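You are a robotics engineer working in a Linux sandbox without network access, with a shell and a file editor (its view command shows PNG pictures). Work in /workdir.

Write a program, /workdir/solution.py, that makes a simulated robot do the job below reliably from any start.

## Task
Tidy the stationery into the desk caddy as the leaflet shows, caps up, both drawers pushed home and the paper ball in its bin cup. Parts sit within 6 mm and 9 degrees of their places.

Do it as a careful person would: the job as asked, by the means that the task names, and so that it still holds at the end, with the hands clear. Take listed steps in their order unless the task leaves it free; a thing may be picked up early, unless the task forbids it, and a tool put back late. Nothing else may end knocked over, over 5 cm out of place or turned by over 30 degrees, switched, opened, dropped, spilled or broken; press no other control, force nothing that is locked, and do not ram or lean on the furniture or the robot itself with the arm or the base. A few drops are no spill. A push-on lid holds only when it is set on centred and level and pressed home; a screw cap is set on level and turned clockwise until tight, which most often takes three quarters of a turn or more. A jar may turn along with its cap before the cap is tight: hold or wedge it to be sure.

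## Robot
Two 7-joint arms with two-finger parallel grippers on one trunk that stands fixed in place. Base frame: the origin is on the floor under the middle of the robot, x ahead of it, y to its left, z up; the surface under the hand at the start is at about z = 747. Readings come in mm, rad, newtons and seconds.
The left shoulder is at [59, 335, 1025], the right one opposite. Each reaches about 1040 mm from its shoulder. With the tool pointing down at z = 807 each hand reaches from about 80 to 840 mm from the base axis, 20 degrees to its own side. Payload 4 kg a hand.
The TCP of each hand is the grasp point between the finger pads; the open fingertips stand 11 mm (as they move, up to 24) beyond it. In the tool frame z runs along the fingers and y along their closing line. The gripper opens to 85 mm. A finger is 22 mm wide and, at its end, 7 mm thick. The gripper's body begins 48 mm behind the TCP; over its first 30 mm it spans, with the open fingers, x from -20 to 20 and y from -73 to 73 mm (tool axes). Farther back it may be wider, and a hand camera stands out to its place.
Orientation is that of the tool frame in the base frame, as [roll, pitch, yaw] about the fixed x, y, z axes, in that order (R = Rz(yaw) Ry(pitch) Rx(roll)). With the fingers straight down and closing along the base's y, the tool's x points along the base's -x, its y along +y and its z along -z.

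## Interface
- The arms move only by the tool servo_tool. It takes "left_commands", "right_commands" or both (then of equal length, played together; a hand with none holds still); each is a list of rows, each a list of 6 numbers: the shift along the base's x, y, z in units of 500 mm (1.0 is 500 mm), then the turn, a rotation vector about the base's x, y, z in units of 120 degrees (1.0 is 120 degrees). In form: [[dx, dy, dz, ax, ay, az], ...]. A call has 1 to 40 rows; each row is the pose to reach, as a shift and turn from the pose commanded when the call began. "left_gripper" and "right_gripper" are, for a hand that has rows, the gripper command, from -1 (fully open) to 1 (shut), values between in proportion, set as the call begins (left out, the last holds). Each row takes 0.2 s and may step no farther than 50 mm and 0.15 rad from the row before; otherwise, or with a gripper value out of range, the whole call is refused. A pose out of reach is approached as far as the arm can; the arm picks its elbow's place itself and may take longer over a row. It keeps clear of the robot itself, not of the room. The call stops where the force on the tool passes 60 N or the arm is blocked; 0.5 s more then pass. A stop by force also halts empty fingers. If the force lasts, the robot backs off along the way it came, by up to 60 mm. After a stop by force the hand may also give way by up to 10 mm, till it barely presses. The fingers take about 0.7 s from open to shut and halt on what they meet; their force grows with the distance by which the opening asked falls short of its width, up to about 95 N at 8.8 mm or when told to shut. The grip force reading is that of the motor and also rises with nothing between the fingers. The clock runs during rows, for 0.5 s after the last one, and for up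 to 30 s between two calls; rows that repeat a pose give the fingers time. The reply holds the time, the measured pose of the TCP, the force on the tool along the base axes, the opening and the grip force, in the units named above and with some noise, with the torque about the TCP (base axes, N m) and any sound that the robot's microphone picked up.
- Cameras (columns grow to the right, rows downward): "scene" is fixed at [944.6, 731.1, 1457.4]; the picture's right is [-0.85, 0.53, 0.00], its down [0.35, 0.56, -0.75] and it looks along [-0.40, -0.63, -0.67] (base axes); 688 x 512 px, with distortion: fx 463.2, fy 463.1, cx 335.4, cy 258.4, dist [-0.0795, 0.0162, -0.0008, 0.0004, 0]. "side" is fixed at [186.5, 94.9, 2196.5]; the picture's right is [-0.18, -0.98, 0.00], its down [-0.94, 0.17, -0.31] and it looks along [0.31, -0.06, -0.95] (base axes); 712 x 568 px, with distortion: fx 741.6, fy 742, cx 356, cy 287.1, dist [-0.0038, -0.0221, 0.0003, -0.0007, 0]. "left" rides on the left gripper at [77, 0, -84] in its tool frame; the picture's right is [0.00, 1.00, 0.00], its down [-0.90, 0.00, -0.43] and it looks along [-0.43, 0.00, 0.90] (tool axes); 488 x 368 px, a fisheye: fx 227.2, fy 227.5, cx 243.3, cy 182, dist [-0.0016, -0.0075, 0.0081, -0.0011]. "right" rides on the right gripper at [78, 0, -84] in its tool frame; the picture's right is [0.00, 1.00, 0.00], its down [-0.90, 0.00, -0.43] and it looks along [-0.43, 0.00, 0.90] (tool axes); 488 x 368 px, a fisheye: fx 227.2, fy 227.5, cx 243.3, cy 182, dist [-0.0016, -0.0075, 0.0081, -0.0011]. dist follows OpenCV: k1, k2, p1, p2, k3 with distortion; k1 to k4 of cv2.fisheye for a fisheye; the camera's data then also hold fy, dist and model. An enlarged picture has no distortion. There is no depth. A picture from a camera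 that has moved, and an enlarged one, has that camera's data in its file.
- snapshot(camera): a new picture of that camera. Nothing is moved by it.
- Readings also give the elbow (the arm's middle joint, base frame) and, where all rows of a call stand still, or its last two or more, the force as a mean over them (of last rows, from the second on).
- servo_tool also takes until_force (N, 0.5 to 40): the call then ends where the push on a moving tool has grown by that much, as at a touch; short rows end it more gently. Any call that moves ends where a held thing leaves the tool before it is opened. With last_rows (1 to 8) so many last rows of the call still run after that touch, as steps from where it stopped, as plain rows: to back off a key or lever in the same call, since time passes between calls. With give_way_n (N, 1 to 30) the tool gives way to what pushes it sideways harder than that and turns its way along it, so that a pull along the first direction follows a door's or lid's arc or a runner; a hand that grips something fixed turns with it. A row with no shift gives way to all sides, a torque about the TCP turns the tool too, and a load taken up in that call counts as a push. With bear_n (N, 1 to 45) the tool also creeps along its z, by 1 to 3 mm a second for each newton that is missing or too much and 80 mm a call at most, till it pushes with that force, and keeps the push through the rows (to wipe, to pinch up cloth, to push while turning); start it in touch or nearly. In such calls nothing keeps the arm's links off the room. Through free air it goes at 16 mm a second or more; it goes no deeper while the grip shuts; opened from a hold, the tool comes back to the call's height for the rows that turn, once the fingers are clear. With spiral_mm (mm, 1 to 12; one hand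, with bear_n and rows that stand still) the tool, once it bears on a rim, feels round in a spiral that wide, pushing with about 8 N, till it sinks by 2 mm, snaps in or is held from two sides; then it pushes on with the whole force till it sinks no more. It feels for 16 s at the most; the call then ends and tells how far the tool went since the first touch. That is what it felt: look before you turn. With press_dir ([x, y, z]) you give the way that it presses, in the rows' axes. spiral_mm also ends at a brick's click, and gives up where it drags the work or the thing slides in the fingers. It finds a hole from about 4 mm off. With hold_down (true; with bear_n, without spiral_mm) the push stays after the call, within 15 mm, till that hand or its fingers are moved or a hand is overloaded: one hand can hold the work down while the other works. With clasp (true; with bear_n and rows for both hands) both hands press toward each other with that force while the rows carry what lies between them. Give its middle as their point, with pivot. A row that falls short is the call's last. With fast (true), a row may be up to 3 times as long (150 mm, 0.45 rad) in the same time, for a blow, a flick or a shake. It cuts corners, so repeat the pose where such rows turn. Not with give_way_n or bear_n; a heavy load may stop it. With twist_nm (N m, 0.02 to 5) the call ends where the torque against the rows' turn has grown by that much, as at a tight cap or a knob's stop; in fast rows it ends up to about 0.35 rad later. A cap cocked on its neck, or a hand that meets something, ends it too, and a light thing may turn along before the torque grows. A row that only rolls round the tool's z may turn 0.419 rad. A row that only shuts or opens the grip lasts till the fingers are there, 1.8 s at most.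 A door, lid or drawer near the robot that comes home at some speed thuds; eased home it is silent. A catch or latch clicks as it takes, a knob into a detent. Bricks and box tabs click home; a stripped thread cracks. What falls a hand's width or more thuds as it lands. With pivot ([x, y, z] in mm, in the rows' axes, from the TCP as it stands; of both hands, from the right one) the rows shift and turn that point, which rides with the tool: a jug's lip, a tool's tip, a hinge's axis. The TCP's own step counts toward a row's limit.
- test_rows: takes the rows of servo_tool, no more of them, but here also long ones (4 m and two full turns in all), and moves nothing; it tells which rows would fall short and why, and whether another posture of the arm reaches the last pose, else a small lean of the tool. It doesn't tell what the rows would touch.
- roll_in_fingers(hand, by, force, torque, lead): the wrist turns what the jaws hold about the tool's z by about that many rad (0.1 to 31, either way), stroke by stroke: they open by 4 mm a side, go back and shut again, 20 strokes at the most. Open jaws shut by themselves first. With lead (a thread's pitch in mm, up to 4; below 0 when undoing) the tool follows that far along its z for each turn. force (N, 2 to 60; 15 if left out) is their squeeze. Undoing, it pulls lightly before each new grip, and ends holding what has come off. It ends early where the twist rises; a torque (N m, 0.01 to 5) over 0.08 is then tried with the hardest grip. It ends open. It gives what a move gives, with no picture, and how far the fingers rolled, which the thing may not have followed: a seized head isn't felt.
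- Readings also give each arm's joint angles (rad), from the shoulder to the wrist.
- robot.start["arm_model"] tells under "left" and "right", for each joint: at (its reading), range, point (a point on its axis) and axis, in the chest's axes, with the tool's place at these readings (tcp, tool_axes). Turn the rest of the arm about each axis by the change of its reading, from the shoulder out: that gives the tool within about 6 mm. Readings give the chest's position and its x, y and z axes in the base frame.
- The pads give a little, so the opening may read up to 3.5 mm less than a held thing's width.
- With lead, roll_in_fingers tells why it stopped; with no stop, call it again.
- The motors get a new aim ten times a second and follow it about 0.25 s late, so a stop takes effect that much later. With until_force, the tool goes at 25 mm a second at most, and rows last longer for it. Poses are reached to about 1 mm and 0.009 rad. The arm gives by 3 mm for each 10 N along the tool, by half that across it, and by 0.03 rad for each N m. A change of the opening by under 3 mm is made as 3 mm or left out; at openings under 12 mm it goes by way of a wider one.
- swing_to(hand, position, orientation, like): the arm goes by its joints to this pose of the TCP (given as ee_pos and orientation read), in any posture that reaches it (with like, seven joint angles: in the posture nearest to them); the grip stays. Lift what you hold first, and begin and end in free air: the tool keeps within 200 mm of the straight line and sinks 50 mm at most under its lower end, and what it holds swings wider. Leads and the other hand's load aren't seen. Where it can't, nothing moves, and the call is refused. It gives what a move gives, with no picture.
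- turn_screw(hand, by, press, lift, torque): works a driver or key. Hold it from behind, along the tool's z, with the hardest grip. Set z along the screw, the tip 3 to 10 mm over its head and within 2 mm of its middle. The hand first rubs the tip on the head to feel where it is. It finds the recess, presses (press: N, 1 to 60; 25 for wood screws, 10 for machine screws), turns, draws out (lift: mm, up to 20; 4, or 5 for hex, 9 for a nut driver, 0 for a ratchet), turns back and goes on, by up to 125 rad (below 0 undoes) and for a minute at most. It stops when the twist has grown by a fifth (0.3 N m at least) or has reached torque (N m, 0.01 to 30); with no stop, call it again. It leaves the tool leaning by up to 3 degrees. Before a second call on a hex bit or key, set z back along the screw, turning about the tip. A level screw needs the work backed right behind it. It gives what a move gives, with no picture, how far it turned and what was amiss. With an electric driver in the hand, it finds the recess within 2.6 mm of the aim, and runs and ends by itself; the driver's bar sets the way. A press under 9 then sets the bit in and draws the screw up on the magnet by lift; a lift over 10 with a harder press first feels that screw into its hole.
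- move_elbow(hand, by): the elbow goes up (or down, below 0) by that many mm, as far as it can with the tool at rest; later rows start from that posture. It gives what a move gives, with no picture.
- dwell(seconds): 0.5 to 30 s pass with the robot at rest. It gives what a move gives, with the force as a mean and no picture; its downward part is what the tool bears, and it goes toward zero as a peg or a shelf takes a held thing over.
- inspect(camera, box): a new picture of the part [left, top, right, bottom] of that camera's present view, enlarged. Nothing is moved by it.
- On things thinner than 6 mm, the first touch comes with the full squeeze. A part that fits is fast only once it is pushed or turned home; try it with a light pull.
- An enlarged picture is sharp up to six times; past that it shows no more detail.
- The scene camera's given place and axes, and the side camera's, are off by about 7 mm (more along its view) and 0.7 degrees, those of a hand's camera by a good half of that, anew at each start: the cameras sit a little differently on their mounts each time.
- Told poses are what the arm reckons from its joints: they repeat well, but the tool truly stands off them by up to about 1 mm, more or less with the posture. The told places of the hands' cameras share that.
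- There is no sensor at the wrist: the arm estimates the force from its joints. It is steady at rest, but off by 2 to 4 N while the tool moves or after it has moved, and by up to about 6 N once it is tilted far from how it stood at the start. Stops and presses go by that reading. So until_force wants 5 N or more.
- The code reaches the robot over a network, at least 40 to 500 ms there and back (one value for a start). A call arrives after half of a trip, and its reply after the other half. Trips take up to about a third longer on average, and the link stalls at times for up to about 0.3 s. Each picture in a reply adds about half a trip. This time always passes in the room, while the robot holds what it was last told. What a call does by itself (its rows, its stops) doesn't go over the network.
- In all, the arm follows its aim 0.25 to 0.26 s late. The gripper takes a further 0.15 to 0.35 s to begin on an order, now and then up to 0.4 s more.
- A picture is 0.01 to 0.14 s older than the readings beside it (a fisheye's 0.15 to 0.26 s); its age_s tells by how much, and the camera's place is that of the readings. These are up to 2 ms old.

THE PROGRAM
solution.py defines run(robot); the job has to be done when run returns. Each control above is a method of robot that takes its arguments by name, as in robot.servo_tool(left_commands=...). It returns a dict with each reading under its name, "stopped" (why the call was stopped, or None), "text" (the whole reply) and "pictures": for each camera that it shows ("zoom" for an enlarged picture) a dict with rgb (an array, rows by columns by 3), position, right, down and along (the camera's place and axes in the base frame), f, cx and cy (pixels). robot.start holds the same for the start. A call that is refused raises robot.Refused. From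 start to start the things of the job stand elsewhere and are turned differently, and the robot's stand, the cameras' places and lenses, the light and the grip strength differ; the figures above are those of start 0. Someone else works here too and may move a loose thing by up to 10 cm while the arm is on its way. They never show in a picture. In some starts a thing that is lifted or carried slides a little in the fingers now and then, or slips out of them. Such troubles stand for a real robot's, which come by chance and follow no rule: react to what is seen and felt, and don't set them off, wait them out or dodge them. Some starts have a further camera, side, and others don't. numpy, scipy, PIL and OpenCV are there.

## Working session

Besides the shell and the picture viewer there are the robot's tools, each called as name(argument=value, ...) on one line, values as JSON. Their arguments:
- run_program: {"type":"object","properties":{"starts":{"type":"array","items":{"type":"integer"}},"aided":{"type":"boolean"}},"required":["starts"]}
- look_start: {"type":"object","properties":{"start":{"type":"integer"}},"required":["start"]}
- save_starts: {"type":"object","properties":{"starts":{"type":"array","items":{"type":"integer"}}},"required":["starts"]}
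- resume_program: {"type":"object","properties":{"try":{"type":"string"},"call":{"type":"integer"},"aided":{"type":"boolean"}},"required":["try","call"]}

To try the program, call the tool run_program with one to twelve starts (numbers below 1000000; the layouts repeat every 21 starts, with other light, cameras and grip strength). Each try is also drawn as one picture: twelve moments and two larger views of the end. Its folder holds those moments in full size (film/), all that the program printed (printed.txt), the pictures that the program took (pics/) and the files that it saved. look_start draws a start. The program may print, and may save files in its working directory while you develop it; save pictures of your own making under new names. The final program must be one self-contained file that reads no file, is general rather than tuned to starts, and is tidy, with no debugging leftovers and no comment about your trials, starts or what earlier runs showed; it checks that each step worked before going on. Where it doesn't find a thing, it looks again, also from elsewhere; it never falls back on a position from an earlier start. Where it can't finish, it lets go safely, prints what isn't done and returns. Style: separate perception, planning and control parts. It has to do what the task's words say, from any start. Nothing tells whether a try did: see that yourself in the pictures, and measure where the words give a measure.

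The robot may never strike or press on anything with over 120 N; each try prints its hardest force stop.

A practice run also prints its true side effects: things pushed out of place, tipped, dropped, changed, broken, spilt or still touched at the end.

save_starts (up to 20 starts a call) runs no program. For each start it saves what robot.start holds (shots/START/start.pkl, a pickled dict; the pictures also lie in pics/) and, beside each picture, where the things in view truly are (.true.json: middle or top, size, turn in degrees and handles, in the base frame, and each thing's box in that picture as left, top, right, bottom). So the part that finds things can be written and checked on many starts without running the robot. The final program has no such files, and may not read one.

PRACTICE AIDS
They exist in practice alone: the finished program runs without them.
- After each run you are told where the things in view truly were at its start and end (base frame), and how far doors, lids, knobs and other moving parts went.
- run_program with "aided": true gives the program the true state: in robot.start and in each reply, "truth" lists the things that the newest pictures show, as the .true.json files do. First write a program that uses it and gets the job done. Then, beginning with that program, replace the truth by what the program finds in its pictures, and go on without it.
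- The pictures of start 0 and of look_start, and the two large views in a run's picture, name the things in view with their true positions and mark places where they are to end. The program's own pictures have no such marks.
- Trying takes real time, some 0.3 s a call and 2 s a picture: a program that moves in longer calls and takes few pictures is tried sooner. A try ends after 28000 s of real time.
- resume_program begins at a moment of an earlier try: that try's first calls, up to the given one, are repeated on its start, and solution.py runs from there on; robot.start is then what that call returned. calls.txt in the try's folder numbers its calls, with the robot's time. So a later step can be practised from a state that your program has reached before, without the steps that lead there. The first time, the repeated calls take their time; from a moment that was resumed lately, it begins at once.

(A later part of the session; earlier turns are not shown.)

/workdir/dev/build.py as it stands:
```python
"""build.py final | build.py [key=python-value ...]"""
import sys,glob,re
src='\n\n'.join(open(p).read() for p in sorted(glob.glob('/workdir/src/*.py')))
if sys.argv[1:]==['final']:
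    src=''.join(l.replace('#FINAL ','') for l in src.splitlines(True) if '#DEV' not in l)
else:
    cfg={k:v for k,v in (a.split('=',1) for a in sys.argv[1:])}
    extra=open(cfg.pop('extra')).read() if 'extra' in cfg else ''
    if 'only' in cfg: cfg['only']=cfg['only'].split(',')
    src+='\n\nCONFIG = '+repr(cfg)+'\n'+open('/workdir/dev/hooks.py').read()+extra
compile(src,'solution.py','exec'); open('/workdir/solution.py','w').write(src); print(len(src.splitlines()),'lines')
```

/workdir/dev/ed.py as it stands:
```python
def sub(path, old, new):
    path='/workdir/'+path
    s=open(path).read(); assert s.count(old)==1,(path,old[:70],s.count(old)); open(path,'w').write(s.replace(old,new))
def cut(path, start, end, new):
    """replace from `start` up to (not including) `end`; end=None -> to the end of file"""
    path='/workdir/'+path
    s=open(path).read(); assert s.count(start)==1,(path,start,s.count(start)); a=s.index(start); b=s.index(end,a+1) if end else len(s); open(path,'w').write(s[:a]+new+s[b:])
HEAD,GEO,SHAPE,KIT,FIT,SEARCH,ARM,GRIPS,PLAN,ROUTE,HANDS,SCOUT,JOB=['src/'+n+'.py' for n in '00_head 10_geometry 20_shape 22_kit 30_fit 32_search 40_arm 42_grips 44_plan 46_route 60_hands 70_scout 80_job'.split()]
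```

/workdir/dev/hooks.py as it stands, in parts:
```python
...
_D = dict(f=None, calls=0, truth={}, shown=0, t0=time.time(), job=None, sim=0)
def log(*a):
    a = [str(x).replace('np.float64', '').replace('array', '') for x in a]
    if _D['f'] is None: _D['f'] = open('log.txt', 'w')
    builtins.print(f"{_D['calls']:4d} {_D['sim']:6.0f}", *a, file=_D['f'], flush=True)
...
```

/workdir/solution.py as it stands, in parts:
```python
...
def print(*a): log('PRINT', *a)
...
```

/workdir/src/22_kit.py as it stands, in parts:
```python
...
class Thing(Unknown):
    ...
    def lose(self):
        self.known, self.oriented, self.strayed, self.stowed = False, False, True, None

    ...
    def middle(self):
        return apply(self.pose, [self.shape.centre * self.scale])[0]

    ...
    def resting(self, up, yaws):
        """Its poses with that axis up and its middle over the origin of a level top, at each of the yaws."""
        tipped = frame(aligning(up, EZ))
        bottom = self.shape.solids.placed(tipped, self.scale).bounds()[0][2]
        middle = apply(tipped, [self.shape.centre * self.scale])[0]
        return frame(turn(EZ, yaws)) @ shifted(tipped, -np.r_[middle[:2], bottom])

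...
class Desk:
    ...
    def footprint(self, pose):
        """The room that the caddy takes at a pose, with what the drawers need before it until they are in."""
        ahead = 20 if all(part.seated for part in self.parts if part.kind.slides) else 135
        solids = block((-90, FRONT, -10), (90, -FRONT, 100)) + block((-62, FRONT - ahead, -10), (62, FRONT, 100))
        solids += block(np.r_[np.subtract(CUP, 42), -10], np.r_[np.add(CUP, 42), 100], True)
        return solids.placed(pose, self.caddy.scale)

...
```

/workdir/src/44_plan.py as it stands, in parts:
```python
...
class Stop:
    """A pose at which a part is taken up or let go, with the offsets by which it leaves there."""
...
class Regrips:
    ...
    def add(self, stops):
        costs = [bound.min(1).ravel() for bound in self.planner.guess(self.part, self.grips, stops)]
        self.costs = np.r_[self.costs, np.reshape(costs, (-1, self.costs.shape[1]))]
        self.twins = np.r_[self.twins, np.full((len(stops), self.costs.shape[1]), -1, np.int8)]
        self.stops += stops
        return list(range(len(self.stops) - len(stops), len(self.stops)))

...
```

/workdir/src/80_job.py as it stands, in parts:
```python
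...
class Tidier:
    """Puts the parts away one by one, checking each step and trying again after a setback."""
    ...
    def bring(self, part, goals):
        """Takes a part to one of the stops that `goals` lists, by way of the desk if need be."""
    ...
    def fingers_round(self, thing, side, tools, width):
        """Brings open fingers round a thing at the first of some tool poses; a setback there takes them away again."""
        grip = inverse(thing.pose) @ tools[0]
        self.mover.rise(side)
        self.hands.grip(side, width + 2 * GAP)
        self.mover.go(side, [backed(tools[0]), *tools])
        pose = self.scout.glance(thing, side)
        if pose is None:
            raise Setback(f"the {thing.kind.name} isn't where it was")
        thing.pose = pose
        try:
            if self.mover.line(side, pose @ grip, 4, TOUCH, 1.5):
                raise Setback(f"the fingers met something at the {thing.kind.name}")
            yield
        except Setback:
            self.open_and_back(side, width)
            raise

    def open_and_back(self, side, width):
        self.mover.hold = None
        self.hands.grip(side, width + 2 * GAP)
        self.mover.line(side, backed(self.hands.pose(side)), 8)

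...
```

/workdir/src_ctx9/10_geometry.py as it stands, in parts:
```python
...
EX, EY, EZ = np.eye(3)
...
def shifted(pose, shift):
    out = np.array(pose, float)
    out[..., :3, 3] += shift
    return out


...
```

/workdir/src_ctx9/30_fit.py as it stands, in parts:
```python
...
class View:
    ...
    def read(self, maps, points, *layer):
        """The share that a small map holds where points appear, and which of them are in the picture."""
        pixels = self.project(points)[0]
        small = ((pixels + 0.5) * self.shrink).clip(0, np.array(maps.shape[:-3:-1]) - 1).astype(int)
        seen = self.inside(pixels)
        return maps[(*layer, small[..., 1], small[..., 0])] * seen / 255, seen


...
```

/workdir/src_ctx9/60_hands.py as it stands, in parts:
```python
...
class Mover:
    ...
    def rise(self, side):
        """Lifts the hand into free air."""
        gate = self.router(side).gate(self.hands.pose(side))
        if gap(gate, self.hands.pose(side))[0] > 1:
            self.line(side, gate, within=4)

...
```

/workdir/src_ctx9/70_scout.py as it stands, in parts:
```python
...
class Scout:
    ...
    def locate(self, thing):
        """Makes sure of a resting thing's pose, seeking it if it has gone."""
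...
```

```bash
cd /workdir && cat dev/x_drop.py && cat dev/hooks.py && cat dev/keep.sh && (OMP_NUM_THREADS=1 timeout 500 python3 dev/t_trap.py 2 40 > /tmp/a2 2>&1 & OMP_NUM_THREADS=1 timeout 500 python3 dev/t_plan.py 2 16 20 > /tmp/a1 2>&1; wait); cat /tmp/a1 /tmp/a2
```

```text
# practice only: let parts fall over the caddy to try the recovery
_R = dict(rng=None, dropped=set(), chosen={})
Tidier.TRIES, Tidier.ROUNDS, Tidier.PATIENCE = 5, 1, 3400.0
_old_move = Mover._move
def _drop_move(self, move, side, *a):
    stopped = _old_move(self, move, side, *a)
    if _R['rng'] is None: _R['rng'] = np.random.default_rng(int(_D['start']['pictures']['left']['rgb'].sum()))
    rng = _R['rng']
    if self.holds(side):
        part = self.hold.part
        want = _R['chosen'].setdefault(part, rng.random() < (0.15 if part.kind.slides else 0.55))
        local = apply(inverse(self.desk.caddy.pose), [part.middle])[0]
        over = -110 < local[0] < 180 and -130 < local[1] < 90
        if want and over and part not in _R['dropped'] and rng.random() < 0.6:
            _R['dropped'].add(part)
            log('DROP', part.kind.name, local.round(), 'bottom', round(part.solids().bounds()[0][2] - self.desk.level))
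            self.hands.grip(side, self.hold.width + 12)
            self.check_hold()
    return stopped
Mover._move = _drop_move
# ---- development hooks ----
import pickle, time, os, builtins, traceback
np.set_printoptions(precision=2, suppress=True, linewidth=200)
cv2.setNumThreads(1)
_D = dict(f=None, calls=0, truth={}, shown=0, t0=time.time(), job=None, sim=0)
def log(*a):
    a = [str(x).replace('np.float64', '').replace('array', '') for x in a]
    if _D['f'] is None: _D['f'] = open('log.txt', 'w')
    builtins.print(f"{_D['calls']:4d} {_D['sim']:6.0f}", *a, file=_D['f'], flush=True)
def dev_reply(hands, control, args):
    _D['calls'] += 1; r = hands.reading; _D['sim'] = r['time_s']
    side = args.get('hand') or next((s for s in SIDES if s + '_commands' in args), None)
    if side is None: return
    if 'hand' in args:
        log('   swing', side[0], np.array(r[side + '_ee_pos']), 'qerr', round(np.abs(hands.joints(side) - args['like']).max(), 2), 'perr', round(np.linalg.norm(np.subtract(args['position'], r[side + '_ee_pos'])), 1), r[side + '_finger_force'], r['stopped'] or '')
    else:
        rows = args[side + '_commands']
        log('   line ', side[0], len(rows), np.array(rows[-1][:3]) * 500, np.array(r[side + '_ee_pos']), 'F', r[side + '_wrist_force'], 'w', r[side + '_gripper_width'], r[side + '_finger_force'],
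            round(42.5 * (1 - args[side + '_gripper']), 1) if side + '_gripper' in args else '', r['stopped'] or '')
    for key in r:
        if 'sound' in key or 'heard' in key: log('   SOUND', key, r[key])
def print(*a): log('PRINT', *a)
_NAMES = {'desk caddy': 'caddy', 'pocket punch': 'punch', 'pocket stapler': 'stapler', 'sticky tape': 'tape', 'clip drawer': 'drawer', 'board marker': 'marker'}
def dev_refused(hands, args, why):
    log('REFUSED', why, args.get('hand'), args.get('position'), np.array(args.get('like', [])), {s: hands.joints(s) for s in SIDES})
def dev_picture(reply):
    _D['calls'] += 1
    if reply.get('truth'): _D['now'] = reply['truth']
    for t in reply.get('truth') or []: _D['truth'].setdefault(_NAMES.get(t['name'], t['name']), []).append(t)
def dev_error(thing):
    name = thing.kind.name.split()[-1] if thing.kind.name.split()[-1] in ('drawer', 'marker') else thing.kind.name
    T = [t for t in _D.get('now', []) if _NAMES.get(t['name'], t['name']) == name] or _D['truth'].get(name, [])[-4:]
    if not T: return ''
    low, high = thing.shape.solids.bounds(); c = apply(thing.pose, [(low + high) / 2 * thing.scale])[0]
    t = min(T, key=lambda t: np.linalg.norm(c - t['centre']))
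    yaw = np.degrees(np.arctan2(thing.pose[1, 0], thing.pose[0, 0]))
    return f"| err {c - t['centre']} dyaw {(yaw - t['yaw'] + 180) % 360 - 180:.0f} tilt {t['tilt']}" + (f" s {thing.scale:.4f}/{t['size'][0] / 263.5:.3f} foot {t['foot_top_z'][0]}" if name == 'caddy' else '')
def dev_note(tag, thing, *a):
    log(tag, thing.kind.name if thing else '', *a, dev_error(thing) if thing else '')
def dev_plan(part, reaches, cost):
    log('plan', part.kind.name, round(cost, 1), ' > '.join(f"{r.side[0]}{np.degrees(np.arccos(-r.tool[2, 2])):.0f}/w{r.width:.0f}@{r.tool[:3, 3].round()}" + (f'out{r.stop.out}' if r.stop.out is not None else '') for r in reaches or []), f"rt {time.time() - _D['t0']:.0f}")
def dev_draw(view, things, others):
    im = view.image[:, :, ::-1].copy()
    im = (255 * (im / np.percentile(im, 99.5)).clip(0, 1) ** 0.7).astype(np.uint8)
    for t in things:
        m = Match(t, view, sum((u.solids(1.0) for u in things if u is not t), others), 3)
        if not len(m.points): continue
        near = (m.strength * np.exp(-0.5 * (m.offsets / np.maximum(1, t.shape.slack * m.fineness)[:, None]) ** 2)).max(1)
        for p, n in zip(m.pixels, near): cv2.circle(im, tuple(int(round(x * 16)) for x in p), 14, (0, 255, 0) if n > 0.4 else (0, 0, 255), -1, cv2.LINE_AA, 4)
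    return cv2.resize(im, (488, 488))
def dev_show(tag, things, views, others):
    ims = [dev_draw(v, things, others) for v in views]
    while len(ims) > 4 and len(ims) % 4: ims.append(0 * ims[0])
    cv2.imwrite(f"v{_D['calls']:04d}_{tag}.jpg", np.vstack([np.hstack(ims[i:i + 4]) for i in range(0, len(ims), 4)]), [cv2.IMWRITE_JPEG_QUALITY, 88])
def dev_search(scout, thing, views, area):
    if not CONFIG.get('save'): return
    d = scout.desk
    pickle.dump(dict(name=thing.kind.name, area=area, truth=_D.get('now'), level=d.level, leaflet=(d.leaflet.poses, d.leaflet.halves, d.leaflet.rounds),
        things=[(t.pose, t.scale, t.known, t.stowed, t.oriented) for t in [d.caddy] + d.parts],
        views=[dict(image=v.image.astype(np.float16), focal=v.focal, centre=v.centre, told=v.told, tool=v.tool, balls=v.balls, grain=v.grain, shrink=v.shrink, size=v.size, cam=(v.camera.pose, v.camera.white)) for v in views]), open(f"search{_D['calls']:04d}.pkl", 'wb'))
def dev_skip(part): return part.kind.name not in CONFIG.get('only', [part.kind.name])
def dev_checkpoint(job, part):
    d = job.desk
    st = dict(things=[(t.pose, t.scale, t.known, t.stowed, t.oriented) for t in [d.caddy] + d.parts], level=d.level, ground=d.ground, calls=_D['calls'],
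              leaflet=(d.leaflet.poses, d.leaflet.halves, d.leaflet.rounds), cams={s: (c.pose, c.white) for s, c in job.hands.cameras.items()},
              pictures={s: {k: (v if k != 'rgb' else v[:, :, :1] * 0) for k, v in job.hands.lenses[s].items()} for s in SIDES},
              start={k: v for k, v in _D['start'].items() if k not in ('pictures', 'text', 'truth')})
    pickle.dump(st, open(f"state{_D['calls']:04d}.pkl", 'wb')); log('CHECKPOINT', part.kind.name, f"rt {time.time() - _D['t0']:.0f} cpu {time.process_time():.0f}")
def dev_resume(job):
    st = _D.get('state')
    if not st: return False
    d = job.desk
    for t, v in zip([d.caddy] + d.parts, st['things']): t.pose, t.scale, t.known, t.stowed, t.oriented = v
    d.level, d.ground, d.leaflet = st['level'], st['ground'], Solids(*st['leaflet']); d.fence([type('T', (), dict(middle=np.r_[g, d.level])) for g in st['ground']])
    for s, c in job.hands.cameras.items(): c.pose, c.white = st['cams'][s]
    job.hands.reading = _D['reading']; job.hands.aims = {s: job.hands.pose(s) for s in SIDES}; _D['calls'] = st['calls']
    return True
_run = run
def run(robot):
    _D['start'] = robot.start
    if robot.start['time_s'] > 0 and CONFIG.get('state'):
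        st = _D['state'] = pickle.load(open(CONFIG['state'], 'rb')); _D['reading'] = robot.start
        class Proxy:
            start = dict(st['start'], pictures=st['pictures'])
            def __getattr__(self, name): return getattr(_D['robot'], name)
        _D['robot'] = robot; _D['start'] = Proxy.start; robot = Proxy()
    try: CONFIG.get('main', _run)(robot)
    except Exception: log(traceback.format_exc()); builtins.print(traceback.format_exc()[-600:])
    log('END', __import__('resource').getrusage(0).ru_maxrss // 1000, 'MB', f"rt {time.time() - _D['t0']:.0f} cpu {time.process_time():.0f}")
# keep.sh NNN : keep a run's pictures (they get pruned) and print the log digest
cd /workdir/runs; for d in $1_*; do [ -d ../keep/$d ] || cp -r $d ../keep/$d; echo "== $d"; grep -E 'DROP|SETBACK|REFUSED|JAM|NOT HOME|HAUL|END|blocker|Trace|Error|PRINT (Not|All|Giv)|SOUND' $d/log.txt | sed 's/ dyaw.*//' | cut -c1-150 | head -${2:-22}; done
2 awk 61: [corre 1.3] grey  0.9 r15>r15/w55; push 0.6 black 1.0 r0>r0/w55; push 0.6 punch 4.7 l15>l75>r30>r30/w56; stapl 4.4 l15>l75>r30>r30/w21; (13s)
16 awk 119: [black 1.5] [corre 1.2] HAUL(grey ) right [-160.  -80.] 0 awk -3 (2s) grey  1.4 l15>l15/w54; push 0.6 black 1.0 l15>l15/w54; push 0.6 punch 4.4 l45>l45>r15>r15/w35; stapl 5.7 l0>l90>l45>l45/w21; (10s)
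20 awk 154: [paste 0.8] HAUL(grey ) right [-132.  -74.] 30 awk 4 (2s) grey  1.3 l30>l30/w54; push 0.6 black 0.9 r15>r15/w20; push 0.6 punch 4.5 l45>l45>r15>r15/w35; stapl 5.9 l15>l75>l45>l45/w21; (9s)
11 green marker up [0. 1. 0.] at [ 18. -85.   9.] TRAPPED HAUL [ 0. 60.] 0 -> 0 (3s)
6 black drawer up [-0. -0. -1.] at [ -73. -115.   17.] TRAPPED [paper 1.1] HAUL [-120.   20.] 0 -> TRAPPED (3s)
10 paste stick up [0. 0. 1.] at [193.  14.  49.] TRAPPED HAUL [-60. -20.] 0 -> 0 (2s)
7 stapler up [-0. -1. -0.] at [128.  94.  10.] TRAPPED HAUL [-60.  20.] 0 -> 0 (2s)
3 grey drawer up [-1. -0. -0.] at [-33. -91.  27.] TRAPPED [black 0.9] [paste 1.2] HAUL [  64. -123.] 10 -> 0 (4s)
10 stapler up [0. 0. 1.] at [149.  75.  15.] TRAPPED HAUL [-38. -53.] -20 -> 0 (1s)
5 paper ball up [0. 0. 1.] at [ 56. -89.  16.] TRAPPED HAUL [-20.  60.] 0 -> 0 (1s)
10 green marker up [0. 1. 0.] at [141. -90.   9.] TRAPPED HAUL [-60.  40.] 0 -> TRAPPED (2s)
trapped 8 of 40 fixed 6
```

```bash
cd /workdir && cat > dev/x_flat.py <<'EOF'

# practice only: lay parts down on other faces to try the recovery
_F = dict(done=set(), rng=None)
Tidier.TRIES, Tidier.ROUNDS, Tidier.PATIENCE = 5, 1, 4200.0
_old_put_away = Tidier.put_away
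def _flat_put_away(self, part):
    if _F['rng'] is None: _F['rng'] = np.random.default_rng(int(_D['start']['pictures']['left']['rgb'].sum()))
    rng, name = _F['rng'], part.kind.name
    ups = {'grey drawer': [-EZ, EX, -EX], 'black drawer': [-EZ, EX, -EX], 'memo block': [EY, -EY], 'paste stick': [EY], 'correction fluid': [EY]}.get(name)
    if ups and part not in _F['done']:
        _F['done'].add(part)
        up = ups[rng.integers(len(ups))]
        self.scout.locate(part)
        def goals():
            spots, costs = self.planner.spots(part, self.desk.footprint(self.desk.caddy.pose))
            return [Stop(shifted(pose, spot), cost) for pose in part.resting(up, np.arange(12) * np.pi / 6) for spot, cost in zip(spots[:6], costs)]
        self.bring(part, goals)
        self.mover.rise('left'); self.mover.rise('right')
        log('DROP', name, up, part.middle.round())
        part.pose = shifted(part.resting(part.kind.ups[0], np.zeros(1))[0], np.r_[part.middle[:2] + rng.uniform(-30, 30, 2), self.desk.level])
        part.lose()
    _old_put_away(self, part)
Tidier.put_away = _flat_put_away
EOF
python3 - <<'EOF'
exec(open('/workdir/dev/ed.py').read())
sub(JOB,"""        except Setback:
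            self.open_and_back(side, width)
            raise
""","""        except Setback:
            thing.oriented &= thing is self.desk.caddy
            self.open_and_back(side, width)
            raise
""")
EOF
python3 dev/build.py extra=dev/x_flat.py save=1 "only=grey drawer,black drawer,memo block,paste stick,correction fluid"
```

```text
2974 lines
```

run_program(starts=[120,122,123,124], aided=true)

```text
start 120: the program ran to its end; ended at 1528 s after 888 calls; force stops 0; side effects: none; picture: runs/038_start120/film.png
truly, at the start (base frame, mm): desk caddy middle [663.0, -113.0, 806.0], turned 4.0 degrees; pocket punch middle [612.0, 67.0, 776.0], turned 78.0 degrees; pocket stapler middle [406.0, 254.0, 773.0], turned -42.0 degrees; memo block middle [725.0, -500.0, 794.0], turned 37.0 degrees; paste stick middle [698.0, -381.0, 804.0], turned 79.0 degrees; correction fluid middle [572.0, 307.0, 794.0], turned -114.0 degrees; board marker middle [464.0, -404.0, 768.0], turned -117.0 degrees; board marker middle [608.0, -499.0, 768.0], turned 119.0 degrees; sticky tape middle [461.0, 128.0, 766.0], turned -105.0 degrees; staple box middle [658.0, 298.0, 768.0], turned -117.0 degrees; clip drawer middle [422.0, -24.0, 776.0], turned -102.0 degrees; clip drawer middle [556.0, -271.0, 776.0], turned -94.0 degrees; paper ball middle [702.0, -286.0, 775.0], turned -90.0 degrees
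truly, at the end (base frame, mm): desk caddy middle [663.0, -112.0, 806.0], turned 4.0 degrees; pocket punch middle [612.0, 67.0, 776.0], turned 78.0 degrees; pocket stapler middle [406.0, 254.0, 773.0], turned -42.0 degrees; memo block middle [634.0, -68.0, 800.0], turned 22.0 degrees; paste stick middle [687.0, -64.0, 810.0], turned 151.0 degrees; correction fluid middle [555.0, -162.0, 799.0], turned 121.0 degrees; board marker middle [464.0, -404.0, 768.0], turned -117.0 degrees; board marker middle [608.0, -499.0, 768.0], turned 119.0 degrees; sticky tape middle [461.0, 128.0, 766.0], turned -105.0 degrees; staple box middle [658.0, 298.0, 768.0], turned -117.0 degrees; clip drawer middle [597.0, -145.0, 781.0], turned 4.0 degrees; clip drawer middle [653.0, -140.0, 781.0], turned 5.0 degrees; paper ball middle [402.0, -5.0, 774.0], turned 7.0 degrees
truly, parts that move: end desk cable flap turns from 0 (shut) to 95 (open) degrees: 16.3 at the start, 16.3 to 16.3 on the way, 16.3 at the end

start 122: the program ran to its end; ended at 1804 s after 974 calls; force stops 0; side effects: none; picture: runs/038_start122/film.png
truly, at the start (base frame, mm): desk caddy middle [749.0, -211.0, 796.0], turned -101.0 degrees; pocket punch middle [848.0, 262.0, 765.0], turned -66.0 degrees; pocket stapler middle [672.0, 271.0, 762.0], turned -133.0 degrees; memo block middle [613.0, -167.0, 784.0], turned -69.0 degrees; paste stick middle [743.0, -419.0, 795.0], turned 6.0 degrees; correction fluid middle [536.0, -170.0, 783.0], turned -165.0 degrees; board marker middle [691.0, -479.0, 757.0], turned -95.0 degrees; board marker middle [553.0, -526.0, 757.0], turned 61.0 degrees; sticky tape middle [787.0, -14.0, 755.0], turned -86.0 degrees; staple box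 middle [647.0, -63.0, 757.0], turned -52.0 degrees; clip drawer middle [658.0, 53.0, 764.0], turned -30.0 degrees; clip drawer middle [872.0, -360.0, 764.0], turned 4.0 degrees; paper ball middle [662.0, -396.0, 763.0], turned -59.0 degrees
truly, at the end (base frame, mm): desk caddy middle [751.0, -212.0, 796.0], turned -101.0 degrees; pocket punch middle [848.0, 262.0, 765.0], turned -66.0 degrees; pocket stapler middle [672.0, 271.0, 762.0], turned -133.0 degrees; memo block middle [803.0, -194.0, 790.0], turned 106.0 degrees; paste stick middle [792.0, -249.0, 800.0], turned 63.0 degrees; correction fluid middle [730.0, -90.0, 789.0], turned -172.0 degrees; board marker middle [691.0, -479.0, 757.0], turned -95.0 degrees; board marker middle [553.0, -526.0, 757.0], turned 61.0 degrees; sticky tape middle [787.0, -14.0, 755.0], turned -86.0 degrees; staple box middle [520.0, -361.0, 757.0], turned -30.0 degrees; clip drawer middle [736.0, -136.0, 770.0], turned -101.0 degrees; clip drawer middle [724.0, -194.0, 770.0], turned -102.0 degrees; paper ball middle [662.0, -396.0, 763.0], turned -59.0 degrees
truly, parts that move: end desk cable flap turns from 0 (shut) to 95 (open) degrees: -0 at the start, -0 to -0 on the way, -0 at the end

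start 123: the program ran to its end; ended at 1745 s after 916 calls; force stops 0; side effects: none; picture: runs/038_start123/film.png
truly, at the start (base frame, mm): desk caddy middle [771.0, -93.0, 803.0], turned 7.0 degrees; pocket punch middle [428.0, 228.0, 771.0], turned -170.0 degrees; pocket stapler middle [687.0, 261.0, 768.0], turned -60.0 degrees; memo block middle [720.0, -253.0, 790.0], turned 122.0 degrees; paste stick middle [640.0, -457.0, 801.0], turned -133.0 degrees; correction fluid middle [567.0, 153.0, 790.0], turned -74.0 degrees; board marker middle [556.0, -310.0, 762.0], turned -94.0 degrees; board marker middle [646.0, -394.0, 762.0], turned 100.0 degrees; sticky tape middle [396.0, 398.0, 761.0], turned 162.0 degrees; staple box middle [668.0, 135.0, 763.0], turned -84.0 degrees; clip drawer middle [454.0, -17.0, 770.0], turned -67.0 degrees; clip drawer middle [531.0, -135.0, 770.0], turned -180.0 degrees; paper ball middle [520.0, -238.0, 769.0], turned -59.0 degrees
truly, at the end (base frame, mm): desk caddy middle [771.0, -93.0, 803.0], turned 7.0 degrees; pocket punch middle [428.0, 228.0, 771.0], turned -170.0 degrees; pocket stapler middle [687.0, 261.0, 768.0], turned -60.0 degrees; memo block middle [736.0, -48.0, 797.0], turned 7.0 degrees; paste stick middle [794.0, -40.0, 808.0], turned -73.0 degrees; correction fluid middle [657.0, -152.0, 796.0], turned -55.0 degrees; board marker middle [556.0, -310.0, 762.0], turned -94.0 degrees; board marker middle [646.0, -394.0, 762.0], turned 100.0 degrees; sticky tape middle [396.0, 398.0, 761.0], turned 162.0 degrees; staple box middle [668.0, 135.0, 763.0], turned -84.0 degrees; clip drawer middle [702.0, -132.0, 777.0], turned 7.0 degrees; clip drawer middle [763.0, -124.0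, 777.0], turned 7.0 degrees; paper ball middle [520.0, -238.0, 769.0], turned -59.0 degrees
truly, parts that move: end desk cable flap turns from 0 (shut) to 95 (open) degrees: -0 at the start, -0 to -0 on the way, -0 at the end

start 124: the program ran to its end; ended at 1271 s after 769 calls; force stops 0; side effects: none; picture: runs/038_start124/film.png
truly, at the start (base frame, mm): desk caddy middle [720.0, -168.0, 806.0], turned -128.0 degrees; pocket punch middle [433.0, 289.0, 775.0], turned 150.0 degrees; pocket stapler middle [763.0, 259.0, 772.0], turned -98.0 degrees; memo block middle [482.0, -468.0, 794.0], turned 19.0 degrees; paste stick middle [659.0, -410.0, 805.0], turned 52.0 degrees; correction fluid middle [722.0, 400.0, 794.0], turned -2.0 degrees; board marker middle [444.0, -325.0, 767.0], turned -93.0 degrees; board marker middle [453.0, -385.0, 767.0], turned 75.0 degrees; sticky tape middle [646.0, 91.0, 766.0], turned -64.0 degrees; staple box middle [595.0, 364.0, 768.0], turned -131.0 degrees; clip drawer middle [598.0, 191.0, 775.0], turned -113.0 degrees; clip drawer middle [460.0, -202.0, 775.0], turned 1.0 degrees; paper ball middle [541.0, -193.0, 774.0], turned -90.0 degrees
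truly, at the end (base frame, mm): desk caddy middle [720.0, -168.0, 806.0], turned -128.0 degrees; pocket punch middle [433.0, 289.0, 775.0], turned 150.0 degrees; pocket stapler middle [763.0, 259.0, 772.0], turned -98.0 degrees; memo block middle [774.0, -175.0, 800.0], turned 52.0 degrees; paste stick middle [739.0, -220.0, 811.0], turned 138.0 degrees; correction fluid middle [758.0, -51.0, 800.0], turned -64.0 degrees; board marker middle [444.0, -325.0, 767.0], turned -93.0 degrees; board marker middle [453.0, -385.0, 767.0], turned 75.0 degrees; sticky tape middle [646.0, 91.0, 766.0], turned -64.0 degrees; staple box middle [595.0, 364.0, 768.0], turned -131.0 degrees; clip drawer middle [742.0, -94.0, 781.0], turned -128.0 degrees; clip drawer middle [705.0, -141.0, 781.0], turned -127.0 degrees; paper ball middle [541.0, -193.0, 774.0], turned -90.0 degrees
truly, parts that move: end desk cable flap turns from 0 (shut) to 95 (open) degrees: -0 at the start, -0 to -0 on the way, -0 at the end
```

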